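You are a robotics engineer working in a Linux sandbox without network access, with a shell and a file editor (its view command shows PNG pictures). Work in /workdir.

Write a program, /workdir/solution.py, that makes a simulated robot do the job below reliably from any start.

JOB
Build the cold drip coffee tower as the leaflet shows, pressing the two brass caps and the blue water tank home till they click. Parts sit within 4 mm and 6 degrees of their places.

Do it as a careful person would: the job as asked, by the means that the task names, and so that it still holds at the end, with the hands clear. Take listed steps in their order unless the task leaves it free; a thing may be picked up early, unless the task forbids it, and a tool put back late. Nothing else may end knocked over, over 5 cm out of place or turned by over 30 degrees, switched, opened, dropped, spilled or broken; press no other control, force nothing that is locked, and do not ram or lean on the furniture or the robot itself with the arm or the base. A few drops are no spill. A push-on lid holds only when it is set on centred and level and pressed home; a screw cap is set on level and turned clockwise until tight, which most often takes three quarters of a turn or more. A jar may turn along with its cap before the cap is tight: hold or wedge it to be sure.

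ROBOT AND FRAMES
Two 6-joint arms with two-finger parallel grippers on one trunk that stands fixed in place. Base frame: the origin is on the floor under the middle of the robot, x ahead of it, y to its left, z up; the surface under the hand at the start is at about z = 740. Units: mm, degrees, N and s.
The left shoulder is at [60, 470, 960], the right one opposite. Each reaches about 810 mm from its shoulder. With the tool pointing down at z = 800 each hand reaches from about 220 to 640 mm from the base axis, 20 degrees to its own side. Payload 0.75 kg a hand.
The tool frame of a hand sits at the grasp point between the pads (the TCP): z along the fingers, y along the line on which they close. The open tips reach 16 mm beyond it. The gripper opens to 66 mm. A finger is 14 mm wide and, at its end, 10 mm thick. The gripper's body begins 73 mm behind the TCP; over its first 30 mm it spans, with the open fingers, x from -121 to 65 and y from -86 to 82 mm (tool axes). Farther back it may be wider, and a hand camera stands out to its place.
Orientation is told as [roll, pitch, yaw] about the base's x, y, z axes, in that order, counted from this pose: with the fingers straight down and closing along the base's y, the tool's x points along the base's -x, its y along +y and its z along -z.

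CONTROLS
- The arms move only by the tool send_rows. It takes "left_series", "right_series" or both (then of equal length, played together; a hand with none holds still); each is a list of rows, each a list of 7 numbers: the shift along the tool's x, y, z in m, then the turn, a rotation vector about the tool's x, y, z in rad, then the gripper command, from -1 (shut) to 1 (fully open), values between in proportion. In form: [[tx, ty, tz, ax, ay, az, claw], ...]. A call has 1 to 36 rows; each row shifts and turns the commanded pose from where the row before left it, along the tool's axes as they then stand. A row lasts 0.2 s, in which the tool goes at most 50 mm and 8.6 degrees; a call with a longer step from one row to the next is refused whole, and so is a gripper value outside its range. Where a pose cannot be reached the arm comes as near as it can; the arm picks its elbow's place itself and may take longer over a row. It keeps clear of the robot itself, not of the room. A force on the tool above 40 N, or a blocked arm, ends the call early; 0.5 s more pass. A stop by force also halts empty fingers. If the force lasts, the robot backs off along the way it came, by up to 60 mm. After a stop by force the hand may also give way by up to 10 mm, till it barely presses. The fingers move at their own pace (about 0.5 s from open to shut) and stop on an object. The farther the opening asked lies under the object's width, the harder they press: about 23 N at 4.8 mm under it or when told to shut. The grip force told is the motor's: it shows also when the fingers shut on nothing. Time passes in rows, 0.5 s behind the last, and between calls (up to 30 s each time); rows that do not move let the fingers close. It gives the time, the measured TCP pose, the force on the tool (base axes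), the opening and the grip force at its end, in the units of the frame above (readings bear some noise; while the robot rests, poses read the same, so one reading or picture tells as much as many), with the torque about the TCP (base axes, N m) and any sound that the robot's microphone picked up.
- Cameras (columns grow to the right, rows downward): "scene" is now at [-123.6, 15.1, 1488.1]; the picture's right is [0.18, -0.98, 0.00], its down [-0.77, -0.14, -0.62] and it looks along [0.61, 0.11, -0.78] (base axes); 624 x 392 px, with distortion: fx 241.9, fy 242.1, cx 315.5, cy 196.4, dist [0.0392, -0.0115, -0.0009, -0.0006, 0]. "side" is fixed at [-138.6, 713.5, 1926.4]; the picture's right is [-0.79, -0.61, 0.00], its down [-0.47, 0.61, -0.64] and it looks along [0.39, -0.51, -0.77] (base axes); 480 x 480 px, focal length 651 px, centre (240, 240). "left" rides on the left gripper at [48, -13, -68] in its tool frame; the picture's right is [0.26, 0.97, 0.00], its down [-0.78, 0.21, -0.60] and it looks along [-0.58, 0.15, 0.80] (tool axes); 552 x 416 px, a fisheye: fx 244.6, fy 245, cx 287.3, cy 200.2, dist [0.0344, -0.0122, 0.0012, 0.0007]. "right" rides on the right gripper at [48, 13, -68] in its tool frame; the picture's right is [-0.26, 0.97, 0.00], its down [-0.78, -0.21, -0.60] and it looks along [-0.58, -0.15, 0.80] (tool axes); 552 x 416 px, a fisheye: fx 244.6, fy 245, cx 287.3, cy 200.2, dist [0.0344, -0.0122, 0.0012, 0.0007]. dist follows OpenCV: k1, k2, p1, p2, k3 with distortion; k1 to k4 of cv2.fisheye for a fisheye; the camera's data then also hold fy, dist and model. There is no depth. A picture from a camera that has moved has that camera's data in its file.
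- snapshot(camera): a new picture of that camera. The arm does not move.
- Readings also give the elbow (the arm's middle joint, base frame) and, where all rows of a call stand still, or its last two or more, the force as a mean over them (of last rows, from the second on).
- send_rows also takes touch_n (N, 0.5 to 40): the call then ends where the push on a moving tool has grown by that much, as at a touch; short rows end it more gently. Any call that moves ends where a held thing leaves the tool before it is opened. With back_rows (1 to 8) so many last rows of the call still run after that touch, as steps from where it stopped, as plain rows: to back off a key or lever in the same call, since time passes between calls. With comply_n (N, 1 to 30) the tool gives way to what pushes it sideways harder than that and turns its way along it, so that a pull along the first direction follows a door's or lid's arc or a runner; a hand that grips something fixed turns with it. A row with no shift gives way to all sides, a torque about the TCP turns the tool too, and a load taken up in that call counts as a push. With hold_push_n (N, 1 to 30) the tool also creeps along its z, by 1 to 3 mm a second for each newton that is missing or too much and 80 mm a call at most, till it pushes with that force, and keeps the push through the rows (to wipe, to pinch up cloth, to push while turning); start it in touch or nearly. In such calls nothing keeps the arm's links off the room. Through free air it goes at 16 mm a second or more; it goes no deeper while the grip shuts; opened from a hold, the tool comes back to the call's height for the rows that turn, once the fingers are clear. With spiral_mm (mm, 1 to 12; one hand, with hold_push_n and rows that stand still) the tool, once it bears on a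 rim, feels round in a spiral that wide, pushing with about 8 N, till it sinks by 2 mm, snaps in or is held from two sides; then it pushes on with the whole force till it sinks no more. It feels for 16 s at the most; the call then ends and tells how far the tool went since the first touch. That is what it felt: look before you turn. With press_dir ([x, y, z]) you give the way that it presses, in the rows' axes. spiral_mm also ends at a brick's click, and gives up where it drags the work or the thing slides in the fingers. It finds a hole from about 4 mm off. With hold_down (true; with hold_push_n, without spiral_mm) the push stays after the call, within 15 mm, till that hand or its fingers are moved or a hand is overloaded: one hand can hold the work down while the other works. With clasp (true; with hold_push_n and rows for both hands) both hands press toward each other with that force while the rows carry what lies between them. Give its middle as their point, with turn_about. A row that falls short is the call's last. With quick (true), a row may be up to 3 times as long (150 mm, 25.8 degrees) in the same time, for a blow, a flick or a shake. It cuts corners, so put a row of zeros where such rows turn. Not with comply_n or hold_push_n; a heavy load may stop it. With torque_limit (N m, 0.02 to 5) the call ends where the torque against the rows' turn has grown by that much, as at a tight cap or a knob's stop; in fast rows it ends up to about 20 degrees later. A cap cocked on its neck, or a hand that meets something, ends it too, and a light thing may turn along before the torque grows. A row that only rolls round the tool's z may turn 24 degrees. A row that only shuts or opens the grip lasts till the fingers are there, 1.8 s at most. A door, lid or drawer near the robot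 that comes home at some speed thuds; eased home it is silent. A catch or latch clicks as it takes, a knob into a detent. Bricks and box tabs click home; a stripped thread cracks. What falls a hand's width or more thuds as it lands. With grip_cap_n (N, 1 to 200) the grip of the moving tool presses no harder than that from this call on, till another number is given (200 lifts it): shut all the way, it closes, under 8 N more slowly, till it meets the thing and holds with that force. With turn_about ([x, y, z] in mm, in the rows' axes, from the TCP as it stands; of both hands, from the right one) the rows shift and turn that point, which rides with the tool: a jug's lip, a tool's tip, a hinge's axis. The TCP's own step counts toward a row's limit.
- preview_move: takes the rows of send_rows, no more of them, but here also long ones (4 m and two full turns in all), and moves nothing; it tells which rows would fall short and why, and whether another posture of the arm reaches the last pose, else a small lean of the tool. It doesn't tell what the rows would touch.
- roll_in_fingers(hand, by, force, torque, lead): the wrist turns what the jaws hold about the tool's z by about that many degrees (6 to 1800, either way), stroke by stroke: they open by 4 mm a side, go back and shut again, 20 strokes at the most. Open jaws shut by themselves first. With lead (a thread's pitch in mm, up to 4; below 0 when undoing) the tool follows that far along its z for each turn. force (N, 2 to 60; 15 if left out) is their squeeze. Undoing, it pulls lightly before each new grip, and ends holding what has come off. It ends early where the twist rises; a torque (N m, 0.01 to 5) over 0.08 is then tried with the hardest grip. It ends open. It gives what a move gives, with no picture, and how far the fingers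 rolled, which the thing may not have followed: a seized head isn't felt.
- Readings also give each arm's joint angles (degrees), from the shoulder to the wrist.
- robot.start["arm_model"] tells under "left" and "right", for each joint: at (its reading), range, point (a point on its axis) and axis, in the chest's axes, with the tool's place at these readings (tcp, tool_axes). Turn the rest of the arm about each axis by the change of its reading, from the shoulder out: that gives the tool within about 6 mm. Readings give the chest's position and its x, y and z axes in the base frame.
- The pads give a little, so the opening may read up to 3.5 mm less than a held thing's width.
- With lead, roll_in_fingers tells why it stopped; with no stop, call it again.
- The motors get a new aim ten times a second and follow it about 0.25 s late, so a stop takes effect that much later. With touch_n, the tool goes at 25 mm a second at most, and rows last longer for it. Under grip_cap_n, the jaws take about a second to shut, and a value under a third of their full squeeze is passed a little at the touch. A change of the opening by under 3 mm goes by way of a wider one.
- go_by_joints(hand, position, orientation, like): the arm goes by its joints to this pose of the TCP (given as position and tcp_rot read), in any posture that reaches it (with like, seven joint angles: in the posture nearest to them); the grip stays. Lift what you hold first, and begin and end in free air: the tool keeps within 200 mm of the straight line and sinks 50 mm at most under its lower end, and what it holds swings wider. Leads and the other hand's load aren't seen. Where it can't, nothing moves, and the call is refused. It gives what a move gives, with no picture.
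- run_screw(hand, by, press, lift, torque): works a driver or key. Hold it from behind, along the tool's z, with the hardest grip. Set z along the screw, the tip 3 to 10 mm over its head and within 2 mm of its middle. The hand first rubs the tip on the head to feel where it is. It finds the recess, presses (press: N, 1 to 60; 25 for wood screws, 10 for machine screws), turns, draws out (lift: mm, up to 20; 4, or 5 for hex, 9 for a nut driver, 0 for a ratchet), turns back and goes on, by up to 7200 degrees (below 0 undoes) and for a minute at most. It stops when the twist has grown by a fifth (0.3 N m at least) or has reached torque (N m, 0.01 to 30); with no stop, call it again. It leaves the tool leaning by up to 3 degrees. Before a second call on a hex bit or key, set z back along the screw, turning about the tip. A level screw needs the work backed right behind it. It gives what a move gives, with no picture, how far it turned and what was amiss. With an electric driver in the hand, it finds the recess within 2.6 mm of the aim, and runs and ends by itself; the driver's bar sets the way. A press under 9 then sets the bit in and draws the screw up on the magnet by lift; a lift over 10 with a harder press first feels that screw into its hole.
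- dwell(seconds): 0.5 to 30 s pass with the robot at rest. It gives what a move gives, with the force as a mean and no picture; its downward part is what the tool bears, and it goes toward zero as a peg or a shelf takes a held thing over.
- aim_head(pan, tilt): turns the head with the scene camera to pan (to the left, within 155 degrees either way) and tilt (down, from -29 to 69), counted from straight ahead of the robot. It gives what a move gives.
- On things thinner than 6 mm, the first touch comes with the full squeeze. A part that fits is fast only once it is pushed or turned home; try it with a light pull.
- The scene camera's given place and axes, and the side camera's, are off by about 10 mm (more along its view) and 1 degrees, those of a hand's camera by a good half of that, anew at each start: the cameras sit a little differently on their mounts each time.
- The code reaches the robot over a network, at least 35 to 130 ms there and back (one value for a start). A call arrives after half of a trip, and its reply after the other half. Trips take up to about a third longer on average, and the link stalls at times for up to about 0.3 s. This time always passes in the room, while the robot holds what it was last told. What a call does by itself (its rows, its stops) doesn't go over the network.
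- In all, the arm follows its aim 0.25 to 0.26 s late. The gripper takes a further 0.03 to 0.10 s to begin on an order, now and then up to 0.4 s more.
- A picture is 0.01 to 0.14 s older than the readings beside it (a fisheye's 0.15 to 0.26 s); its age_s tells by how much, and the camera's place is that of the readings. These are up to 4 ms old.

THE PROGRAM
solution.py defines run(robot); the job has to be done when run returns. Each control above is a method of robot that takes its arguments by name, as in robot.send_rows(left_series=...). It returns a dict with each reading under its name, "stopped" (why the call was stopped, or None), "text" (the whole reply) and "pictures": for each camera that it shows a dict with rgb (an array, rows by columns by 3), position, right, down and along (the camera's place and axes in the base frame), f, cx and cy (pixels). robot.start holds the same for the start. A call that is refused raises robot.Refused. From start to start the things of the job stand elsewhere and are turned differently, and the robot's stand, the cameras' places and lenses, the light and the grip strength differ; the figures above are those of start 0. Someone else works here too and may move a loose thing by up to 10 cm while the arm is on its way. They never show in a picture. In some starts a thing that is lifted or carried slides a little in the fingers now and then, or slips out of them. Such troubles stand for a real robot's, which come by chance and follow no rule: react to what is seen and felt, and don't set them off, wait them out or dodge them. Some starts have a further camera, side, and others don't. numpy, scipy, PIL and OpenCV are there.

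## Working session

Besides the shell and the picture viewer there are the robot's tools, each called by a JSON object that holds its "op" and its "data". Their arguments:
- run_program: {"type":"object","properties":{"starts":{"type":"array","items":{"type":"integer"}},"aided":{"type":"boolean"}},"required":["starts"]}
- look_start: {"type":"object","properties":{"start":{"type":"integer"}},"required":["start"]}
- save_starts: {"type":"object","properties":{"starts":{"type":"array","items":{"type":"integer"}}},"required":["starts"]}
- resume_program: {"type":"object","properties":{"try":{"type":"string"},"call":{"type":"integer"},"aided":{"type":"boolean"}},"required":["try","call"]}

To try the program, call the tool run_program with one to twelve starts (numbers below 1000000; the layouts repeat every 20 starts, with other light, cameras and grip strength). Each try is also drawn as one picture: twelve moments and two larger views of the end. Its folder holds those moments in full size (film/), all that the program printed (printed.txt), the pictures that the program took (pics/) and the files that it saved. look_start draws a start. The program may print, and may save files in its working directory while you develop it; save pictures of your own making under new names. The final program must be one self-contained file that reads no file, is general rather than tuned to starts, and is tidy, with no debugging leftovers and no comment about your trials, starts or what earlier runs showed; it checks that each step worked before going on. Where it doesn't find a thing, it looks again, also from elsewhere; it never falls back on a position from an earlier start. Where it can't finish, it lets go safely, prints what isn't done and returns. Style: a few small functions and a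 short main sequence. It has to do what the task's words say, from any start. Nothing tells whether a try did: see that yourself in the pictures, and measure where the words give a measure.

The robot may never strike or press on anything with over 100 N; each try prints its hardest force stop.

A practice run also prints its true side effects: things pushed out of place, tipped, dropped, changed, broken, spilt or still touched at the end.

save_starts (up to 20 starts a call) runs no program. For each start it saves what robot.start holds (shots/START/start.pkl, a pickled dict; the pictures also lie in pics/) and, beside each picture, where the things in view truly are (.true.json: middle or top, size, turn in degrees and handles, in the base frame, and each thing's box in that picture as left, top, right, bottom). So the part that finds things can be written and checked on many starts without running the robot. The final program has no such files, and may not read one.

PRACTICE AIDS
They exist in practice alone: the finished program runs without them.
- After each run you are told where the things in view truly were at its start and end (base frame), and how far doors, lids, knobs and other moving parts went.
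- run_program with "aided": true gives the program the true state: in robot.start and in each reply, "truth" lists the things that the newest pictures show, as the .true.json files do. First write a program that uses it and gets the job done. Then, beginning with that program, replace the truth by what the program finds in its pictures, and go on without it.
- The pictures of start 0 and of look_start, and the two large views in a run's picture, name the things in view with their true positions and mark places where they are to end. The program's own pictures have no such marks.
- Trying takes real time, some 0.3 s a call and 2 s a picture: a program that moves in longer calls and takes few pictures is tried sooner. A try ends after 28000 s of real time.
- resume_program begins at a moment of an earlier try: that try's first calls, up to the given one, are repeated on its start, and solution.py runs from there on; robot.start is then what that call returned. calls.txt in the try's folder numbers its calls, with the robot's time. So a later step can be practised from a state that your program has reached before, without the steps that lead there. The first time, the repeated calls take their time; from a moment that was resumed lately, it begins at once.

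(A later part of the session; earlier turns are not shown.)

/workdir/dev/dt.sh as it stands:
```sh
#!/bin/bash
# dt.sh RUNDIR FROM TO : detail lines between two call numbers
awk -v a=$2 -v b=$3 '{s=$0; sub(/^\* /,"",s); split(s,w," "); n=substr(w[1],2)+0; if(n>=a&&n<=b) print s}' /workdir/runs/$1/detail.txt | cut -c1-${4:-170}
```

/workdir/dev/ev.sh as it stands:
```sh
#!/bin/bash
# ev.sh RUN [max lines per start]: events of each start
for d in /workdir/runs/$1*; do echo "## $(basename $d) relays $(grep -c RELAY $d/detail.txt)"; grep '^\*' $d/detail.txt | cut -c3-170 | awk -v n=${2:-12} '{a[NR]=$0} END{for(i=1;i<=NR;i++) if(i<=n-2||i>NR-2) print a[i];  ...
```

{"op": "run_program", "data": {"starts": [242,243,247,248,249,250,253,255], "aided": true}}

```text
start 242: the program ran to its end; ended at 705 s after 455 calls; force stops 0; side effects: none; picture: runs/028_start242/film.png
truly, at the start (base frame, mm): coffee tower base middle [536.0, -26.0, 759.0], turned 87.0 degrees; dark tower post middle [664.0, 318.0, 811.0], turned -90.0 degrees; pale tower post middle [663.0, 202.0, 802.0], turned -90.0 degrees; dark tower post middle [663.0, 260.0, 811.0], turned -90.0 degrees; pale tower post middle [662.0, 144.0, 802.0], turned -90.0 degrees; dark tower shelf middle [480.0, -346.0, 758.0], turned -87.0 degrees; pale tower shelf middle [570.0, -341.0, 758.0], turned -87.0 degrees; small glass beaker middle [429.0, 243.0, 775.0], turned -88.0 degrees; amber coffee funnel middle [509.0, 401.0, 770.0], turned 64.0 degrees; steel filter disc middle [413.0, 78.0, 754.0], turned 26.0 degrees; white drip dish middle [407.0, -49.0, 748.0], turned -135.0 degrees; brass drip nozzle middle [304.0, -147.0, 757.0], turned -41.0 degrees; wooden tank lid middle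 [325.0, 264.0, 753.0], turned -134.0 degrees; brass post cap middle [421.0, -189.0, 750.0], turned -24.0 degrees; brass post cap middle [325.0, -378.0, 750.0], turned 104.0 degrees; blue water tank middle [287.0, -66.0, 776.0], turned -26.0 degrees
truly, at the end (base frame, mm): coffee tower base middle [536.0, -26.0, 759.0], turned 87.0 degrees; dark tower post middle [541.0, 46.0, 820.0], turned -105.0 degrees; pale tower post middle [541.0, 46.0, 911.0], turned -102.0 degrees; dark tower post middle [532.0, -98.0, 820.0], turned -79.0 degrees; pale tower post middle [533.0, -99.0, 911.0], turned -85.0 degrees; dark tower shelf middle [537.0, -26.0, 857.0], turned -93.0 degrees; pale tower shelf middle [354.0, 62.0, 744.0], turned -179.0 degrees; small glass beaker middle [537.0, -27.0, 795.0], turned -21.0 degrees; amber coffee funnel middle [537.0, -26.0, 873.0], turned 116.0 degrees; steel filter disc middle [538.0, -26.0, 880.0], turned 8.0 degrees; white drip dish middle [537.0, -26.0, 905.0], turned 176.0 degrees; brass drip nozzle middle [304.0, -147.0, 757.0], turned -41.0 degrees; wooden tank lid middle [325.0, 264.0, 753.0], turned -134.0 degrees; brass post cap middle [421.0, -189.0, 750.0], turned -24.0 degrees; brass post cap middle [325.0, -378.0, 750.0], turned 104.0 degrees; blue water tank middle [300.0, -52.0, 773.0], turned -22.0 degrees

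start 243: the program ran to its end; ended at 844 s after 486 calls; force stops 0; side effects: tower high is still touched; picture: runs/028_start243/film.png
truly, at the start (base frame, mm): coffee tower base middle [431.0, -85.0, 759.0], turned 108.0 degrees; dark tower post middle [579.0, 371.0, 811.0], turned -119.0 degrees; pale tower post middle [523.0, 269.0, 802.0], turned -119.0 degrees; dark tower post middle [551.0, 320.0, 811.0], turned -119.0 degrees; pale tower post middle [496.0, 218.0, 802.0], turned -119.0 degrees; dark tower shelf middle [469.0, -317.0, 758.0], turned -96.0 degrees; pale tower shelf middle [558.0, -326.0, 758.0], turned -96.0 degrees; small glass beaker middle [482.0, 103.0, 775.0], turned 5.0 degrees; amber coffee funnel middle [340.0, 415.0, 770.0], turned -98.0 degrees; steel filter disc middle [312.0, 279.0, 754.0], turned -18.0 degrees; white drip dish middle [386.0, 276.0, 748.0], turned 95.0 degrees; brass drip nozzle middle [291.0, 4.0, 757.0], turned 1.0 degrees; wooden tank lid middle [333.0, 170.0, 753.0], turned 106.0 degrees; brass post cap middle [588.0, -44.0, 750.0], turned 158.0 degrees; brass post cap middle [595.0, -92.0, 750.0], turned 96.0 degrees; blue water tank middle [365.0, -487.0, 776.0], turned -175.0 degrees
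truly, at the end (base frame, mm): coffee tower base middle [431.0, -85.0, 759.0], turned 108.0 degrees; dark tower post middle [453.0, -154.0, 819.0], turned -84.0 degrees; pale tower post middle [408.0, -17.0, 911.0], turned -156.0 degrees; dark tower post middle [409.0, -17.0, 819.0], turned -100.0 degrees; pale tower post middle [453.0, -154.0, 911.0], turned 133.0 degrees; dark tower shelf middle [431.0, -84.0, 856.0], turned -72.0 degrees; pale tower shelf middle [319.0, -473.0, 1047.0], turned 180.0 degrees; small glass beaker middle [432.0, -86.0, 795.0], turned 3.0 degrees; amber coffee funnel middle [433.0, -85.0, 873.0], turned -42.0 degrees; steel filter disc middle [434.0, -85.0, 880.0], turned 65.0 degrees; white drip dish middle [433.0, -86.0, 904.0], turned 168.0 degrees; brass drip nozzle middle [291.0, 4.0, 757.0], turned 1.0 degrees; wooden tank lid middle [333.0, 170.0, 753.0], turned 106.0 degrees; brass post cap middle [588.0, -44.0, 750.0], turned 158.0 degrees; brass post cap middle [595.0, -92.0, 750.0], turned 96.0 degrees; blue water tank middle [365.0, -487.0, 776.0], turned -175.0 degrees

start 247: the program ran to its end; ended at 1127 s after 651 calls; force stops 0; side effects: none; picture: runs/028_start247/film.png
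truly, at the start (base frame, mm): coffee tower base middle [457.0, -102.0, 759.0], turned -162.0 degrees; dark tower post middle [485.0, 223.0, 811.0], turned -125.0 degrees; pale tower post middle [419.0, 128.0, 802.0], turned -125.0 degrees; dark tower post middle [452.0, 175.0, 811.0], turned -125.0 degrees; pale tower post middle [386.0, 80.0, 802.0], turned -125.0 degrees; dark tower shelf middle [496.0, -371.0, 758.0], turned -92.0 degrees; pale tower shelf middle [586.0, -374.0, 758.0], turned -92.0 degrees; small glass beaker middle [598.0, 172.0, 775.0], turned -78.0 degrees; amber coffee funnel middle [296.0, -33.0, 770.0], turned 93.0 degrees; steel filter disc middle [578.0, 358.0, 754.0], turned 108.0 degrees; white drip dish middle [638.0, 61.0, 748.0], turned -53.0 degrees; brass drip nozzle middle [302.0, -421.0, 757.0], turned -179.0 degrees; wooden tank lid middle [410.0, 324.0, 753.0], turned 91.0 degrees; brass post cap middle [427.0, 11.0, 750.0], turned 162.0 degrees; brass post cap middle [558.0, 55.0, 750.0], turned 35.0 degrees; blue water tank middle [391.0, -484.0, 776.0], turned 73.0 degrees
truly, at the end (base frame, mm): coffee tower base middle [457.0, -102.0, 759.0], turned -162.0 degrees; dark tower post middle [526.0, -80.0, 819.0], turned -60.0 degrees; pale tower post middle [389.0, -125.0, 911.0], turned -129.0 degrees; dark tower post middle [389.0, -125.0, 819.0], turned -103.0 degrees; pale tower post middle [526.0, -80.0, 911.0], turned -150.0 degrees; dark tower shelf middle [458.0, -102.0, 856.0], turned -162.0 degrees; pale tower shelf middle [457.0, -103.0, 945.0], turned -162.0 degrees; small glass beaker middle [457.0, -103.0, 795.0], turned -42.0 degrees; amber coffee funnel middle [457.0, -102.0, 873.0], turned 41.0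 degrees; steel filter disc middle [458.0, -102.0, 880.0], turned 4.0 degrees; white drip dish middle [458.0, -102.0, 904.0], turned -63.0 degrees; brass drip nozzle middle [456.0, -103.0, 948.0], turned -179.0 degrees; wooden tank lid middle [455.0, -103.0, 1033.0], turned 173.0 degrees; brass post cap middle [526.0, -80.0, 960.0], turned -157.0 degrees; brass post cap middle [389.0, -125.0, 960.0], turned 31.0 degrees; blue water tank middle [456.0, -103.0, 991.0], turned 115.0 degrees

start 248: the program ran to its end; ended at 839 s after 528 calls; force stops 0; side effects: none; picture: runs/028_start248/film.png
truly, at the start (base frame, mm): coffee tower base middle [420.0, -103.0, 759.0], turned 82.0 degrees; dark tower post middle [616.0, 314.0, 811.0], turned -74.0 degrees; pale tower post middle [648.0, 202.0, 802.0], turned -74.0 degrees; dark tower post middle [632.0, 258.0, 811.0], turned -74.0 degrees; pale tower post middle [663.0, 147.0, 802.0], turned -74.0 degrees; dark tower shelf middle [485.0, -367.0, 758.0], turned -95.0 degrees; pale tower shelf middle [575.0, -376.0, 758.0], turned -95.0 degrees; small glass beaker middle [365.0, 147.0, 775.0], turned 152.0 degrees; amber coffee funnel middle [397.0, 331.0, 770.0], turned 145.0 degrees; steel filter disc middle [377.0, 55.0, 754.0], turned 123.0 degrees; white drip dish middle [465.0, 206.0, 748.0], turned -13.0 degrees; brass drip nozzle middle [309.0, -119.0, 757.0], turned 59.0 degrees; wooden tank lid middle [561.0, 46.0, 753.0], turned 178.0 degrees; brass post cap middle [341.0, -488.0, 750.0], turned -37.0 degrees; brass post cap middle [564.0, -28.0, 750.0], turned 150.0 degrees; blue water tank middle [291.0, -296.0, 776.0], turned -40.0 degrees
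truly, at the end (base frame, mm): coffee tower base middle [420.0, -103.0, 759.0], turned 82.0 degrees; dark tower post middle [410.0, -175.0, 819.0], turned -46.0 degrees; pale tower post middle [410.0, -174.0, 911.0], turned -64.0 degrees; dark tower post middle [431.0, -32.0, 819.0], turned -105.0 degrees; pale tower post middle [431.0, -32.0, 911.0], turned -108.0 degrees; dark tower shelf middle [421.0, -103.0, 856.0], turned -98.0 degrees; pale tower shelf middle [420.0, -103.0, 945.0], turned -99.0 degrees; small glass beaker middle [420.0, -103.0, 795.0], turned 109.0 degrees; amber coffee funnel middle [420.0, -102.0, 873.0], turned 8.0 degrees; steel filter disc middle [419.0, -103.0, 880.0], turned 160.0 degrees; white drip dish middle [420.0, -103.0, 904.0], turned -116.0 degrees; brass drip nozzle middle [419.0, -103.0, 948.0], turned -43.0 degrees; wooden tank lid middle [419.0, -104.0, 1033.0], turned -162.0 degrees; brass post cap middle [409.0, -174.0, 961.0], turned 12.0 degrees; brass post cap middle [431.0, -32.0, 960.0], turned 128.0 degrees; blue water tank middle [419.0, -103.0, 991.0], turned -39.0 degrees

start 249: the program ran to its end; ended at 2416 s after 1314 calls; force stops 0; side effects: none; picture: runs/028_start249/film.png
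truly, at the start (base frame, mm): coffee tower base middle [473.0, -77.0, 759.0], turned -179.0 degrees; dark tower post middle [384.0, 205.0, 811.0], turned -89.0 degrees; pale tower post middle [387.0, 89.0, 802.0], turned -89.0 degrees; dark tower post middle [386.0, 147.0, 811.0], turned -89.0 degrees; pale tower post middle [389.0, 31.0, 802.0], turned -89.0 degrees; dark tower shelf middle [457.0, -480.0, 758.0], turned -97.0 degrees; pale tower shelf middle [546.0, -490.0, 758.0], turned -97.0 degrees; small glass beaker middle [283.0, 196.0, 775.0], turned 116.0 degrees; amber coffee funnel middle [306.0, 54.0, 770.0], turned -128.0 degrees; steel filter disc middle [437.0, 328.0, 754.0], turned -37.0 degrees; white drip dish middle [616.0, 188.0, 748.0], turned -97.0 degrees; brass drip nozzle middle [533.0, -222.0, 757.0], turned 171.0 degrees; wooden tank lid middle [264.0, -69.0, 753.0], turned 73.0 degrees; brass post cap middle [295.0, -181.0, 750.0], turned 147.0 degrees; brass post cap middle [402.0, -335.0, 750.0], turned 92.0 degrees; blue water tank middle [428.0, -264.0, 776.0], turned -16.0 degrees
truly, at the end (base frame, mm): coffee tower base middle [473.0, -77.0, 759.0], turned -179.0 degrees; dark tower post middle [401.0, -78.0, 819.0], turned -73.0 degrees; pale tower post middle [545.0, -76.0, 911.0], turned -104.0 degrees; dark tower post middle [545.0, -76.0, 819.0], turned -8.0 degrees; pale tower post middle [401.0, -78.0, 911.0], turned -93.0 degrees; dark tower shelf middle [474.0, -77.0, 856.0], turned -179.0 degrees; pale tower shelf middle [474.0, -77.0, 945.0], turned -179.0 degrees; small glass beaker middle [473.0, -78.0, 795.0], turned -14.0 degrees; amber coffee funnel middle [474.0, -76.0, 873.0], turned -141.0 degrees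; steel filter disc middle [474.0, -76.0, 880.0], turned -109.0 degrees; white drip dish middle [474.0, -77.0, 904.0], turned -136.0 degrees; brass drip nozzle middle [475.0, -76.0, 948.0], turned -164.0 degrees; wooden tank lid middle [475.0, -77.0, 1033.0], turned 17.0 degrees; brass post cap middle [545.0, -77.0, 961.0], turned 73.0 degrees; brass post cap middle [401.0, -78.0, 961.0], turned 97.0 degrees; blue water tank middle [475.0, -76.0, 991.0], turned -36.0 degrees

start 250: the program ran to its end; ended at 887 s after 561 calls; force stops 0; side effects: none; picture: runs/028_start250/film.png
truly, at the start (base frame, mm): coffee tower base middle [384.0, -84.0, 759.0], turned 34.0 degrees; dark tower post middle [570.0, 326.0, 811.0], turned -90.0 degrees; pale tower post middle [570.0, 210.0, 802.0], turned -90.0 degrees; dark tower post middle [570.0, 268.0, 811.0], turned -90.0 degrees; pale tower post middle [570.0, 152.0, 802.0], turned -90.0 degrees; dark tower shelf middle [503.0, -358.0, 758.0], turned -89.0 degrees; pale tower shelf middle [593.0, -357.0, 758.0], turned -89.0 degrees; small glass beaker middle [379.0, 316.0, 775.0], turned 123.0 degrees; amber coffee funnel middle [365.0, 129.0, 770.0], turned -30.0 degrees; steel filter disc middle [451.0, 99.0, 754.0], turned -20.0 degrees; white drip dish middle [547.0, 81.0, 748.0], turned 88.0 degrees; brass drip nozzle middle [485.0, -225.0, 757.0], turned 165.0 degrees; wooden tank lid middle [676.0, 200.0, 753.0], turned 129.0 degrees; brass post cap middle [564.0, -11.0, 750.0], turned -91.0 degrees; brass post cap middle [350.0, -224.0, 750.0], turned 23.0 degrees; blue water tank middle [329.0, -361.0, 776.0], turned 105.0 degrees
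truly, at the end (base frame, mm): coffee tower base middle [384.0, -84.0, 759.0], turned 34.0 degrees; dark tower post middle [443.0, -44.0, 819.0], turned -143.0 degrees; pale tower post middle [443.0, -44.0, 911.0], turned -109.0 degrees; dark tower post middle [324.0, -124.0, 819.0], turned -96.0 degrees; pale tower post middle [324.0, -125.0, 911.0], turned -135.0 degrees; dark tower shelf middle [384.0, -84.0, 856.0], turned -146.0 degrees; pale tower shelf middle [385.0, -84.0, 945.0], turned -146.0 degrees; small glass beaker middle [385.0, -85.0, 795.0], turned 123.0 degrees; amber coffee funnel middle [385.0, -83.0, 873.0], turned -46.0 degrees; steel filter disc middle [383.0, -83.0, 880.0], turned -23.0 degrees; white drip dish middle [385.0, -84.0, 904.0], turned 13.0 degrees; brass drip nozzle middle [385.0, -85.0, 948.0], turned -170.0 degrees; wooden tank lid middle [385.0, -85.0, 1033.0], turned 97.0 degrees; brass post cap middle [324.0, -125.0, 960.0], turned -103.0 degrees; brass post cap middle [443.0, -44.0, 960.0], turned 38.0 degrees; blue water tank middle [385.0, -85.0, 991.0], turned 131.0 degrees

start 253: the program ran to its end; ended at 1028 s after 643 calls; force stops 0; side effects: none; picture: runs/028_start253/film.png
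truly, at the start (base frame, mm): coffee tower base middle [426.0, -82.0, 759.0], turned -10.0 degrees; dark tower post middle [557.0, 268.0, 811.0], turned -98.0 degrees; pale tower post middle [542.0, 153.0, 802.0], turned -98.0 degrees; dark tower post middle [549.0, 211.0, 811.0], turned -98.0 degrees; pale tower post middle [534.0, 96.0, 802.0], turned -98.0 degrees; dark tower shelf middle [504.0, -398.0, 758.0], turned -97.0 degrees; pale tower shelf middle [593.0, -409.0, 758.0], turned -97.0 degrees; small glass beaker middle [374.0, 60.0, 775.0], turned -136.0 degrees; amber coffee funnel middle [444.0, 178.0, 770.0], turned -9.0 degrees; steel filter disc middle [431.0, 284.0, 754.0], turned -17.0 degrees; white drip dish middle [662.0, 179.0, 748.0], turned 12.0 degrees; brass drip nozzle middle [464.0, -249.0, 757.0], turned 175.0 degrees; wooden tank lid middle [604.0, 380.0, 753.0], turned -121.0 degrees; brass post cap middle [342.0, -194.0, 750.0], turned 31.0 degrees; brass post cap middle [421.0, -186.0, 750.0], turned 63.0 degrees; blue water tank middle [297.0, -445.0, 776.0], turned 16.0 degrees
truly, at the end (base frame, mm): coffee tower base middle [426.0, -82.0, 759.0], turned -10.0 degrees; dark tower post middle [356.0, -69.0, 819.0], turned -88.0 degrees; pale tower post middle [356.0, -69.0, 911.0], turned -86.0 degrees; dark tower post middle [497.0, -94.0, 819.0], turned -33.0 degrees; pale tower post middle [497.0, -94.0, 911.0], turned -179.0 degrees; dark tower shelf middle [427.0, -82.0, 856.0], turned 170.0 degrees; pale tower shelf middle [426.0, -81.0, 945.0], turned 170.0 degrees; small glass beaker middle [426.0, -82.0, 795.0], turned -147.0 degrees; amber coffee funnel middle [427.0, -82.0, 873.0], turned -93.0 degrees; steel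 filter disc middle [427.0, -82.0, 880.0], turned -138.0 degrees; white drip dish middle [427.0, -83.0, 904.0], turned -21.0 degrees; brass drip nozzle middle [427.0, -81.0, 948.0], turned 131.0 degrees; wooden tank lid middle [427.0, -82.0, 1033.0], turned 108.0 degrees; brass post cap middle [356.0, -69.0, 960.0], turned -47.0 degrees; brass post cap middle [497.0, -94.0, 960.0], turned 105.0 degrees; blue water tank middle [427.0, -81.0, 991.0], turned -11.0 degrees

start 255: the program ran to its end; ended at 980 s after 588 calls; force stops 0; side effects: none; picture: runs/028_start255/film.png
truly, at the start (base frame, mm): coffee tower base middle [476.0, -115.0, 759.0], turned -89.0 degrees; dark tower post middle [509.0, 332.0, 811.0], turned -73.0 degrees; pale tower post middle [542.0, 221.0, 802.0], turned -73.0 degrees; dark tower post middle [525.0, 277.0, 811.0], turned -73.0 degrees; pale tower post middle [558.0, 166.0, 802.0], turned -73.0 degrees; dark tower shelf middle [489.0, -374.0, 758.0], turned -91.0 degrees; pale tower shelf middle [579.0, -376.0, 758.0], turned -91.0 degrees; small glass beaker middle [357.0, 126.0, 775.0], turned 83.0 degrees; amber coffee funnel middle [544.0, 40.0, 770.0], turned 17.0 degrees; steel filter disc middle [398.0, 41.0, 754.0], turned -168.0 degrees; white drip dish middle [695.0, 205.0, 748.0], turned -155.0 degrees; brass drip nozzle middle [336.0, -147.0, 757.0], turned 15.0 degrees; wooden tank lid middle [454.0, 424.0, 753.0], turned 78.0 degrees; brass post cap middle [340.0, -207.0, 750.0], turned 48.0 degrees; brass post cap middle [289.0, -361.0, 750.0], turned -148.0 degrees; blue water tank middle [395.0, -476.0, 776.0], turned -13.0 degrees
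truly, at the end (base frame, mm): coffee tower base middle [476.0, -115.0, 759.0], turned -89.0 degrees; dark tower post middle [476.0, -43.0, 819.0], turned -101.0 degrees; pale tower post middle [476.0, -42.0, 911.0], turned -77.0 degrees; dark tower post middle [477.0, -187.0, 819.0], turned -106.0 degrees; pale tower post middle [477.0, -186.0, 911.0], turned -115.0 degrees; dark tower shelf middle [477.0, -114.0, 856.0], turned -89.0 degrees; pale tower shelf middle [477.0, -114.0, 945.0], turned -89.0 degrees; small glass beaker middle [476.0, -114.0, 795.0], turned 57.0 degrees; amber coffee funnel middle [477.0, -114.0, 873.0], turned -1.0 degrees; steel filter disc middle [477.0, -114.0, 880.0], turned -150.0 degrees; white drip dish middle [477.0, -115.0, 904.0], turned -168.0 degrees; brass drip nozzle middle [478.0, -115.0, 948.0], turned -6.0 degrees; wooden tank lid middle [477.0, -114.0, 1033.0], turned -51.0 degrees; brass post cap middle [476.0, -42.0, 960.0], turned -11.0 degrees; brass post cap middle [477.0, -186.0, 960.0], turned -143.0 degrees; blue water tank middle [478.0, -115.0, 991.0], turned 28.0 degrees
```

```bash
cd /workdir; dev/ev.sh 028 12
```

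```text
## 028_start242 relays 0
c395 PRINT pale shelf: it does not go down
c398 TEXT right hand out of reach, approached as far as the arm can: row 17 (row 17: the arm would meet the other arm; short by 5.0 mm and 2.0 degrees)
c398 PRINT pale shelf: a move was refused: it found no way there; nothing moved
c401 TEXT right hand out of reach, approached as far as the arm can: row 4 (row 4: the arm would meet the other arm; short by 3.0 mm and 0.0 degrees)
c401 PRINT pale shelf: a move was refused: it found no way there; nothing moved
c403 PRINT pale shelf: there is no clear way
c405 PRINT pale shelf: there is no clear way
c405 PRINT Not done: pale shelf, cap, cap, nozzle, tank, lid (the pale shelf could not be put down).
c408 TEXT right hand out of reach, approached as far as the arm can: row 21 (row 21: the arm would meet the other arm; short by 9.0 mm and 2.0 degrees)
c408 PRINT pale shelf: a move was refused: it found no way there; nothing moved
...
c417 TEXT right hand out of reach, approached as far as the arm can: row 7 (row 7: the arm would meet the other arm; short by 5.0 mm and 0.0 degrees)
c451 END looks 214 t705.4 wall 654 cpu 50 mem 349
## 028_start243 relays 0
c216 MOVED funnel [340. 415. 770.] -> [391. 346. 770.] tilt 0
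c216 PRINT funnel: it is not where it was
c235 found funnel e[-0.1 4. 0.] lean 0.0/0 foot 0
c474 PRINT pale shelf: it does not go down
c476 PRINT pale shelf: there is nowhere to put it down
c478 PRINT pale shelf: there is nowhere to put it down
c479 PRINT pale shelf: there is nowhere to put it down
c480 PRINT pale shelf: there is nowhere to put it down
c480 PRINT Not done: pale shelf, cap, cap, nozzle, tank, lid (the pale shelf could not be put down).
c481 PRINT pale shelf: there is nowhere to put it down
...
c484 PRINT pale shelf: there is nowhere to put it down
c486 END looks 221 t843.9 wall 694 cpu 49 mem 345
## 028_start247 relays 1
c49 TEXT stopped in row 10 (left hand): the held thing left the tool; the commanded pose is now the measured one
c50 PRINT beaker: stopped in row 10 (left hand): the held thing left the tool; the commanded pose is now the measured one
c54 MOVED beaker [598. 172. 775.] -> [602. 173. 775.] tilt 0
c79 found beaker e[5.2 5.2 0.] lean 0.0/0 foot 0
c292 MOVED funnel [459. -102. 873.] -> [451. -104. 881.] tilt 20
c296 MOVED dish [638. 61. 748.] -> [611. 17. 748.] tilt 0
c296 L132 come_over l j2.3/0.2 dish 0.96/229 d47.1/0.0 e[7.5 10.9 0.6] lean 0.0/0 foot 0 rel [19.3 -50. 22.8] [-0.1 0.1 0.6]
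c296 PRINT dish: it is not where it was
c308 TEXT stopped in row 8 (left hand): the held thing left the tool; the commanded pose is now the measured one
c309 PRINT dish: stopped in row 8 (left hand): the held thing left the tool; the commanded pose is now the measured one
...
c450 PRINT pale shelf: the hand did not come down on it
c651 END looks 293 t1126.5 wall 889 cpu 65 mem 349
## 028_start248 relays 0
c397 TEXT the right forearm leant on something, up to 7 N
c399 TEXT the right forearm leant on something, up to 8 N
c399 TEXT heard: pop
c528 END looks 248 t838.9 wall 733 cpu 53 mem 352
## 028_start249 relays 0
c243 L108 run r j2.5/0.3 funnel 0.68/320 d12.9/1.8 e[2.2 6.6 1.3] lean 1.9/2 foot 131 off [2.7 4.2 30.4] mis 5.9 op 50.0 F[-0. -1. 3.]
c276 PRINT filter: the hand has no room there
c376 L171 take r j0.9/0.3 pale post 0.80/340 d10.4/2.4 e[0.4 5.5 -3.6] lean 3.2/3 foot 51 rel [3.7 -0.2 13.6] [-0.1 2.9 0.2] op 19.5 F[0. -0. -6.]
c411 L187 take r j0.6/0.1 pale post 0.76/367 d12.8/1.2 e[-1. 4.8 -2.3] lean 1.9/2 foot 46 rel [8.7 0.1 10.7] [0.1 1.2 0.5] op 19.4 F[-0. -0. -5.]
c447 MOVED pale shelf [546. -490. 758.] -> [552. -491. 758.] tilt 0
c523 PRINT pale shelf: it does not go down
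c533 MOVED tank [428. -264. 776.] -> [422. -271. 773.] tilt 49
c538 MOVED tank [422. -271. 773.] -> [427. -260. 769.] tilt 88
c551 MOVED tank [430. -262. 768.] -> [433. -265. 769.] tilt 90
c575 MOVED tank [434. -265. 768.] -> [439. -268. 771.] tilt 80
...
c1313 PRINT Not done: lid (the lid is nowhere to be seen).
c1314 END looks 589 t2416.4 wall 1830 cpu 139 mem 456
## 028_start250 relays 0
c561 END looks 263 t886.8 wall 773 cpu 55 mem 353
## 028_start253 relays 0
c352 L159 run l j0.0/0.0 pale post 0.64/355 d11.5/3.2 e[-1.5 -4.8 2.5] lean 3.4/4 foot 149 off [0.4 -2.1 31.6] mis 4.5 op 19.5 F[-2. 1. 2.]
c371 PRINT pale post: the way is out of reach
c470 TEXT stopped in row 8 (right hand): the held thing left the tool; the commanded pose is now the measured one
c471 PRINT cap: stopped in row 8 (right hand): the held thing left the tool; the commanded pose is now the measured one
c482 found cap e[-1.2 -1.4 0.] lean 0.0/0 foot 0
c643 END looks 292 t1027.7 wall 879 cpu 60 mem 367
## 028_start255 relays 2
c588 END looks 278 t980.2 wall 833 cpu 62 mem 364
```

```bash
cd /workdir; dev/dt.sh 028_start242 352 398 150 | grep -v ' l j'; echo; dev/dt.sh 028_start243 424 476 150 | grep -v ' l j'; echo; dev/dt.sh 028_start249 470 524 150 | grep -v ' l j' | head -16
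```

```text
c354 L170 enter r j0.0/0.0 pale shelf 0.72/437 d0.1/0.0 e[2. -4.9 -0.] lean 0.1/0 foot 212 off [0.4 0.6 11.5] mis 0.9 op 55.3 F[3. 2. 3.]
c357 L172 seat r j1.9/0.2 pale shelf 0.81/387 d1.6/1.9 e[1.3 -4.7 0.1] lean 3.0/3 foot 200 off [-0.9 0.7 4.6] mis 3.4 op 55.3 F[12. 6. 14.]
c361 L174 seat r j1.6/0.0 pale shelf 0.75/394 d1.8/0.8 e[2.2 -8.3 -1.1] lean 0.9/1 foot 210 off [-1.9 0.5 8.4] mis 2.1 op 55.3 F[12. 7. 15.]
c365 L176 seat r j1.3/0.0 pale shelf 0.70/396 d1.4/0.6 e[1. -6. -0.9] lean 0.5/0 foot 210 off [-1.2 2.3 8.6] mis 3.3 op 55.3 F[12. 7. 14.]
c369 L178 seat r j0.2/0.0 pale shelf 0.71/398 d0.4/0.2 e[0.2 -6.4 -0.7] lean 0.7/0 foot 210 off [-0.7 2.6 8.8] mis 3.1 op 55.3 F[9. 5. 14.]
c373 L180 seat r j0.0/0.0 pale shelf 0.79/412 d0.3/0.5 e[3.3 -8.7 -0.3] lean 0.8/0 foot 210 off [-3.3 1.6 9.2] mis 3.9 op 55.3 F[12. 7. 15.]
c377 L182 seat r j0.4/0.0 pale shelf 0.82/399 d0.4/0.6 e[1.3 -5.3 -0.8] lean 0.7/0 foot 210 off [-1.4 -1.4 8.7] mis 2.1 op 55.3 F[13. 8. 13.]
c381 L184 seat r j0.0/0.0 pale shelf 0.81/407 d0.6/2.2 e[1.2 -6. 0.6] lean 2.8/3 foot 200 off [-0. 1.6 5.1] mis 3.8 op 55.3 F[6. 4. 10.]
c385 L186 seat r j1.2/0.0 pale shelf 0.74/401 d1.2/0.7 e[3. -8.5 -0.4] lean 0.8/1 foot 210 off [-2.3 -0.7 9.1] mis 2.6 op 55.3 F[6. 3. 12.]
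c389 L188 seat r j0.0/0.0 pale shelf 0.74/416 d0.4/0.5 e[0.2 -5.1 -0.6] lean 0.8/0 foot 210 off [0.4 0.7 8.9] mis 1.0 op 55.3 F[8. 5. 12.]
c393 L190 seat r j1.3/0.0 pale shelf 0.81/399 d1.2/0.4 e[1.7 -7.1 -0.3] lean 0.8/0 foot 210 off [-2.6 -0. 9.2] mis 2.6 op 55.3 F[12. 6. 14.]
c395 PRINT pale shelf: it does not go down
c397 L192 recover r j0.0/0.0 pale shelf 0.76/451 d0.1/0.0 e[-1.4 -5. -0.9] lean 1.1/1 foot 251 op 55.3 F[-16. -11. -4.]
c398 TEXT right hand out of reach, approached as far as the arm can: row 17 (row 17: the arm would meet the other arm; short by 5.0 mm and 2.0 degrees
c398 PRINT pale shelf: a move was refused: it found no way there; nothing moved

c427 L187 line_up r j0.2/0.0 pale shelf 0.92/402 d0.2/0.2 e[1.9 5.2 0.4] lean 0.3/0 foot 224 off [1.2 -0.5 23.9] mis 1.3 op 54.8 F[14. 15. 4.]
c430 L189 line_up r j0.1/0.0 pale shelf 0.92/399 d0.1/0.1 e[0.8 4.6 -0.1] lean 0.1/0 foot 225 off [-0.2 0.3 24.4] mis 0.5 op 54.8 F[14. 14. 3.]
c433 L191 enter r j0.0/0.0 pale shelf 0.90/401 d0.1/0.0 e[0.9 5.5 0.6] lean 0.1/0 foot 213 off [-0.2 0.2 13.1] mis 0.4 op 54.8 F[13. 14. 2.]
c436 L193 seat r j0.0/0.0 pale shelf 0.90/398 d0.1/0.4 e[2.2 5.4 2.6] lean 1.4/1 foot 210 off [0.6 -3.8 12.1] mis 4.6 op 54.8 F[9. 8. 18.]
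c440 L195 seat r j0.1/0.0 pale shelf 0.90/397 d0.5/0.3 e[0.7 5.4 1.] lean 1.2/1 foot 210 off [1.7 -3.6 10.5] mis 4.6 op 54.8 F[9. 9. 18.]
c444 L197 seat r j0.1/0.0 pale shelf 0.90/382 d0.5/0.3 e[1.1 6.1 0.1] lean 1.1/1 foot 210 off [2.2 -4.2 9.6] mis 5.1 op 54.8 F[10. 9. 17.]
c448 L199 seat r j0.1/0.0 pale shelf 0.90/387 d0.4/0.7 e[1.6 6. -0.1] lean 0.9/1 foot 210 off [1.6 -2.4 9.4] mis 3.2 op 54.8 F[7. 7. 17.]
c452 L201 seat r j0.1/0.0 pale shelf 0.91/387 d0.3/0.4 e[2.1 6.1 0.2] lean 1.2/1 foot 210 off [2.1 -4.3 9.7] mis 5.2 op 54.8 F[10. 9. 18.]
c456 L203 seat r j0.8/0.3 pale shelf 0.90/400 d1.3/0.7 e[1.2 5.9 -0.] lean 1.0/1 foot 210 off [2.3 -3.3 9.5] mis 4.1 op 54.8 F[10. 8. 18.]
c460 L205 seat r j0.2/0.0 pale shelf 0.91/387 d0.4/0.7 e[1.6 5.7 -0.2] lean 0.7/1 foot 210 off [1.6 -4.5 9.3] mis 4.9 op 54.8 F[8. 7. 17.]
c464 L207 seat r j0.6/0.1 pale shelf 0.89/400 d0.7/0.6 e[3.5 4. -0.] lean 1.0/1 foot 210 off [4.4 -3.3 9.5] mis 5.6 op 54.8 F[11. 8. 18.]
c468 L209 seat r j0.2/0.0 pale shelf 0.91/392 d0.4/0.3 e[0.7 6. -0.1] lean 0.7/1 foot 210 off [1.9 -1.6 9.4] mis 2.5 op 55.0 F[10. 9. 17.]
c472 L211 seat r j0.1/0.0 pale shelf 0.90/383 d0.2/0.5 e[1.2 6.4 -0.2] lean 1.2/1 foot 210 off [2.4 -4.4 9.3] mis 5.3 op 54.9 F[9. 8. 16.]
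c474 PRINT pale shelf: it does not go down
c476 L213 recover r j0.6/0.2 pale shelf 0.91/417 d0.8/0.1 e[0.2 7. -1.5] lean 0.4/0 foot 258 op 54.5 F[-14. -12. -7.]
c476 PRINT pale shelf: there is nowhere to put it down

c470 L213 line_up r j0.1/0.0 pale shelf 0.84/401 d0.3/0.2 e[-0.7 9.1 0.1] lean 0.1/0 foot 225 off [0.2 -0.2 24.6] mis 0.3 op 55.4 F[5. 6. -0.]
c473 L215 enter r j0.1/0.0 pale shelf 0.84/401 d0.1/0.2 e[-0.5 8. 0.8] lean 1.0/1 foot 220 off [-1.2 -0.1 20.3] mis 1.2 op 55.4 F[11. 13. 8.]
c479 L217 line_up r j0.1/0.0 pale shelf 0.84/397 d0.2/0.9 e[-0.7 8. 0.3] lean 0.8/1 foot 223 off [-0. -0. 24.8] mis 0.1 op 55.4 F[15. 16. 4.]
c482 L219 enter r j0.1/0.0 pale shelf 0.85/398 d0.2/0.4 e[0. 7.9 0.4] lean 1.1/1 foot 210 off [0.1 1.1 11.9] mis 1.4 op 55.4 F[15. 16. 3.]
c485 L221 seat r j0.4/0.2 pale shelf 0.84/393 d0.6/1.2 e[0.7 7.4 -0.3] lean 1.5/1 foot 210 off [-0.5 1.6 9.2] mis 2.5 op 55.4 F[10. 12. 7.]
c489 L223 seat r j0.5/0.1 pale shelf 0.84/387 d0.7/0.6 e[1.7 5. -0.1] lean 1.0/1 foot 210 off [-4.5 1.2 9.4] mis 4.8 op 55.4 F[11. 12. 8.]
c493 L225 seat r j1.2/0.2 pale shelf 0.84/405 d1.0/0.8 e[1.8 6.6 -0.1] lean 1.4/1 foot 210 off [-3.6 -0.5 9.4] mis 4.4 op 55.4 F[11. 12. 9.]
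c497 L227 seat r j0.5/0.1 pale shelf 0.83/393 d0.6/0.4 e[2. 6.4 -0.2] lean 1.0/1 foot 210 off [-3.7 1.7 9.3] mis 4.2 op 55.4 F[11. 12. 9.]
c501 L229 seat r j0.1/0.0 pale shelf 0.82/392 d0.2/0.6 e[2.3 6.7 0.2] lean 1.4/1 foot 210 off [-4.1 -0.6 9.7] mis 4.7 op 55.4 F[10. 12. 8.]
c505 L231 seat r j0.1/0.0 pale shelf 0.82/404 d0.2/1.5 e[2.3 6.8 0.6] lean 1.9/1 foot 220 off [-6. 1.4 20.1] mis 7.2 op 55.4 F[9. 12. 13.]
c509 L233 seat r j0.5/0.1 pale shelf 0.82/426 d1.6/1.2 e[2.9 7.1 1.4] lean 2.4/1 foot 220 off [-8.8 -1.9 21.9] mis 10.6 op 55.6 F[6. 7. 24.]
c513 L235 seat r j0.2/0.0 pale shelf 0.80/409 d0.8/0.7 e[2.7 6.7 0.3] lean 1.2/0 foot 210 off [-6.5 0.5 9.8] mis 6.8 op 55.2 F[6. 8. 21.]
c517 L237 seat r j0.2/0.0 pale shelf 0.80/414 d0.6/1.2 e[2.2 6.7 0.4] lean 1.7/1 foot 210 off [-6.1 0.4 9.9] mis 6.9 op 55.2 F[6. 8. 21.]
c521 L239 seat r j0.2/0.0 pale shelf 0.81/418 d0.6/0.8 e[2.4 6.4 0.6] lean 1.1/0 foot 210 off [-7.3 -2.1 10.1] mis 7.9 op 55.2 F[4. 7. 20.]
c523 PRINT pale shelf: it does not go down
```

```bash
cd /workdir; dev/dt.sh 028_start247 276 296 150; echo;  dev/dt.sh 028_start248 370 404 150; echo; dev/ev.sh 028_start249 70 | tail -n +12 | cut -c1-130 | awk 'NR<45'
```

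```text
c278 L122 run r j2.5/0.4 filter 0.74/201 d2.4/0.4 e[6.8 4.9 0.8] lean 0.0/1 foot 182 off [-0.5 -0.6 39.8] mis 0.8 op 10.5 F[-1. -2. 1.]
c279 L123 run l j2.6/0.3 filter 0.61/113 d2.0/0.4 e[6.1 4.4 2.5] lean 0.5/1 foot 182 off [-1.2 -1.1 41.5] mis 1.6
c281 L124 line_up r j0.1/0.1 filter 0.79/198 d0.2/0.4 e[5.8 4.4 2.5] lean 0.4/1 foot 164 off [0.3 0.5 23.5] mis 0.6 op 10.5 F[2. 2. 4.]
c282 L125 line_up l j0.2/0.0 filter 0.51/122 d0.5/0.4 e[5.8 4.5 2.] lean 0.1/1 foot 164 off [0.4 0.6 23.] mis 0.7
c284 L126 enter r j0.1/0.0 filter 0.80/199 d0.2/0.3 e[6.6 4.5 1.4] lean 0.4/1 foot 153 off [1. 0.7 12.4] mis 1.3 op 10.5 F[2. 2. 5.]
c285 L127 enter l j0.1/0.0 filter 0.36/119 d0.3/0.1 e[6.7 4.6 1.1] lean 0.5/1 foot 153 off [1.2 0.9 12.1] mis 1.5
c287 L128 seat r j0.3/0.0 filter 0.74/197 d0.3/0.2 e[7.1 5.4 1.6] lean 0.7/1 foot 139 off [1.6 0.8 -2.4] mis 1.8 op 10.5 F[3. 1. 4.]
c288 L129 seat l j0.1/0.0 filter 0.50/108 d0.4/0.0 e[6.9 5.3 1.9] lean 0.7/1 foot 139 off [1.5 0.7 -2.1] mis 1.6
c292 MOVED funnel [459. -102. 873.] -> [451. -104. 881.] tilt 20
c292 L130 check r j1.5/0.2 filter 0.60/189 d4.4/0.2 e[14. 7.1 -7.6] lean 0.8/20 foot 125 off [-3.1 -1.3 -17.6] mis 3.3 op 19.5 F[-1. -0. -5.]
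c293 L131 check l j0.1/0.0 filter 0.22/135 d0.0/0.0 e[14. 7.1 -7.6] lean 0.8/20 foot 125 off [-3.1 -1.3 -17.6] mis 3.3
c293 == dish t554.6 cpu40
c293 take dish left cost 5.7 at [644.6 67.2 739.9] lean 0 hand tilt 44/44
c296 MOVED dish [638. 61. 748.] -> [611. 17. 748.] tilt 0
c296 L132 come_over l j2.3/0.2 dish 0.96/229 d47.1/0.0 e[7.5 10.9 0.6] lean 0.0/0 foot 0 rel [19.3 -50. 22.8] [-0.1 0.1 0.6]
c296 PRINT dish: it is not where it was

c370 L173 run r j1.5/0.1 cap 0.72/166 d1.8/0.0 e[-0.6 -3.8 -0.2] lean 0.2/0 foot 244 off [-1.7 -1.4 33.8] mis 2.2 op 20.9 F[-2. -2. 1.]
c371 L174 run l j1.2/0.1 cap 0.62/25 d0.9/0.8 e[-1.1 -4. 0.4] lean 0.6/0 foot 244 off [-2.1 -1.9 34.4] mis 2.8
c373 L175 line_up r j0.2/0.0 cap 0.73/151 d0.2/0.1 e[-1.1 -4.8 0.9] lean 0.3/1 foot 226 off [0.8 -0.1 16.9] mis 0.8 op 20.9 F[1. 0. 3.]
c374 L176 line_up l j0.1/0.0 cap 0.66/18 d0.1/0.0 e[-1. -4.7 0.9] lean 0.3/1 foot 226 off [1.1 -0. 16.9] mis 1.1
c376 L177 line_up r j0.2/0.0 cap 0.75/153 d0.2/0.1 e[-0.9 -4.5 0.7] lean 0.1/1 foot 226 off [0.1 0. 16.7] mis 0.1 op 20.9 F[2. 1. 4.]
c377 L178 line_up l j0.1/0.0 cap 0.62/21 d0.4/0.5 e[-1.2 -4.7 0.9] lean 0.5/1 foot 226 off [-0.1 -0.3 16.9] mis 0.3
c379 L179 enter r j0.4/0.1 cap 0.70/154 d0.3/0.2 e[-0.8 -4.8 1.5] lean 0.3/1 foot 214 off [0.3 -0.4 5.5] mis 0.5 op 20.9 F[2. 1. 4.]
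c380 L180 enter l j0.1/0.0 cap 0.56/23 d0.3/0.2 e[-1. -4.9 1.7] lean 0.5/1 foot 214 off [0.1 -0.6 5.7] mis 0.6
c381 TEXT heard: snap
c382 L181 seat r j0.5/0.0 cap 0.69/160 d0.4/0.1 e[-1.8 -4.6 1.2] lean 0.1/0 foot 210 off [1.1 1. 1.2] mis 1.5 op 20.9 F[7. 6. 16.]
c383 L182 seat l j0.2/0.0 cap 0.66/14 d0.0/0.1 e[-1.8 -4.6 1.2] lean 0.1/0 foot 210 off [1.1 1. 1.2] mis 1.5
c387 L183 check r j1.1/0.2 cap 0.84/125 d0.6/0.1 e[-1.1 -4.5 -0.2] lean 0.1/0 foot 210 off [1.1 0.2 -0.2] mis 1.1 op 43.8 F[-0. 0. -5.]
c388 L184 check l j0.1/0.0 cap 0.57/58 d0.9/0.1 e[-1.4 -4.7 0.7] lean 0.2/0 foot 210 off [0.8 -0.1 0.7] mis 0.8
c388 == cap t617.7 cpu42
c388 take cap right cost 9.7 at [563.9 -33.6 740.2] lean 0 hand tilt 35/35
c392 L185 come_over r j0.9/0.1 cap 0.89/155 d0.3/0.0 e[-0.4 -5.4 0.2] lean 0.0/0 foot 0 rel [27. 2.9 32.9] [-0.6 0.7 0.3] op 43.8 F[-3. -2. 2.]
c394 L186 come_over r j0.6/0.1 cap 0.88/156 d0.9/0.0 e[-1. -5.9 0.2] lean 0.0/0 foot 0 rel [23.4 3.3 30.6] [-0.2 0.3 -0.] op 43.8 F[-12. -8. 2.]
c396 L187 come_over r j0.4/0.0 cap 0.89/165 d0.2/0.0 e[-1. -6.1 0.2] lean 0.0/0 foot 0 rel [20.8 -0.1 28.8] [-0.1 0.2 -0.1] op 43.8 F[-13. -9. 3.]
c397 TEXT the right forearm leant on something, up to 7 N
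c398 L188 take r j0.3/0.0 cap 0.84/185 d0.2/0.0 e[-0.8 -6.1 0.2] lean 0.0/0 foot 0 rel [8.5 1.5 6.5] [-0.4 0.8 0.3] op 43.8 F[-12. -8. 6.]
c399 TEXT the right forearm leant on something, up to 8 N
c399 TEXT heard: pop
c401 L189 come_over r j0.2/0.0 cap 0.88/167 d0.2/0.0 e[-0.7 -5.9 0.2] lean 0.0/0 foot 0 rel [19.1 -0. 26.8] [-0.2 -0. 0.1] op 43.8 F[-8. -6. 3.]
c403 L190 take r j2.1/0.3 cap 0.78/180 d0.3/0.0 e[-1. -5.7 0.2] lean 0.0/0 foot 0 rel [-0.4 4.2 0.9] [0.1 0.2 -0.3] op 43.8 F[-11. -7. 4.]

c578 MOVED tank [439. -268. 771.] -> [433. -261. 769.] tilt 90
c687 PRINT cap: the hand has no room there
c825 PRINT tank: it is not where it was
c834 found tank e[-8. 19.1 1.1] lean 85.9/90 foot -5
c874 PRINT tank: it did not stay there
c902 TEXT heard: pop, pop
c903 MOVED dark post [401. -78. 819.] -> [404. -75. 820.] tilt 4
c903 MOVED pale post [546. -76. 911.] -> [552. -68. 912.] tilt 5
c903 MOVED pale post [402. -78. 911.] -> [408. -68. 912.] tilt 6
c903 MOVED dark shelf [474. -76. 856.] -> [477. -72. 857.] tilt 3
c903 MOVED pale shelf [474. -76. 945.] -> [482. -65. 947.] tilt 1
c903 MOVED funnel [474. -76. 873.] -> [478. -70. 873.] tilt 3
c903 MOVED filter [474. -77. 880.] -> [477. -70. 881.] tilt 3
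c903 MOVED dish [474. -77. 904.] -> [478. -69. 905.] tilt 3
c903 MOVED nozzle [475. -76. 948.] -> [483. -64. 950.] tilt 1
c903 MOVED cap [546. -76. 960.] -> [555. -64. 962.] tilt 5
c903 MOVED cap [402. -78. 960.] -> [410. -64. 961.] tilt 1
c903 MOVED tank [473. -81. 986.] -> [484. -67. 987.] tilt 179
c905 MOVED dark post [404. -75. 820.] -> [401. -78. 819.] tilt 0
c905 MOVED pale post [552. -68. 912.] -> [545. -77. 911.] tilt 0
c905 MOVED pale post [408. -68. 912.] -> [401. -78. 911.] tilt 0
c905 MOVED dark shelf [477. -72. 857.] -> [473. -77. 856.] tilt 0
c905 MOVED pale shelf [482. -65. 947.] -> [474. -77. 945.] tilt 0
c905 MOVED funnel [478. -70. 873.] -> [474. -76. 873.] tilt 0
c905 MOVED filter [477. -70. 881.] -> [473. -77. 880.] tilt 0
c905 MOVED dish [478. -69. 905.] -> [474. -77. 904.] tilt 0
c905 MOVED nozzle [483. -64. 950.] -> [473. -76. 948.] tilt 0
c905 MOVED cap [555. -64. 962.] -> [546. -76. 961.] tilt 0
c905 MOVED cap [410. -64. 961.] -> [402. -78. 961.] tilt 0
c905 MOVED tank [484. -67. 987.] -> [478. -78. 986.] tilt 180
c911 MOVED dark post [401. -78. 819.] -> [402. -74. 820.] tilt 4
c911 MOVED pale post [545. -77. 911.] -> [548. -62. 911.] tilt 9
c911 MOVED dark post [545. -76. 819.] -> [546. -72. 820.] tilt 4
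c911 MOVED pale post [401. -78. 911.] -> [405. -64. 912.] tilt 9
c911 MOVED dark shelf [473. -77. 856.] -> [475. -70. 857.] tilt 5
c911 MOVED pale shelf [474. -77. 945.] -> [478. -57. 946.] tilt 10
c911 MOVED funnel [474. -76. 873.] -> [476. -68. 873.] tilt 5
c911 MOVED filter [473. -77. 880.] -> [475. -68. 880.] tilt 5
c911 MOVED dish [474. -77. 904.] -> [475. -65. 905.] tilt 5
c911 MOVED nozzle [473. -76. 948.] -> [479. -55. 949.] tilt 10
c911 MOVED cap [546. -76. 961.] -> [550. -54. 961.] tilt 9
c911 MOVED cap [402. -78. 961.] -> [406. -56. 961.] tilt 9
c911 MOVED tank [478. -78. 986.] -> [483. -42. 984.] tilt 170
c913 MOVED pale post [548. -62. 911.] -> [545. -68. 912.] tilt 5
```

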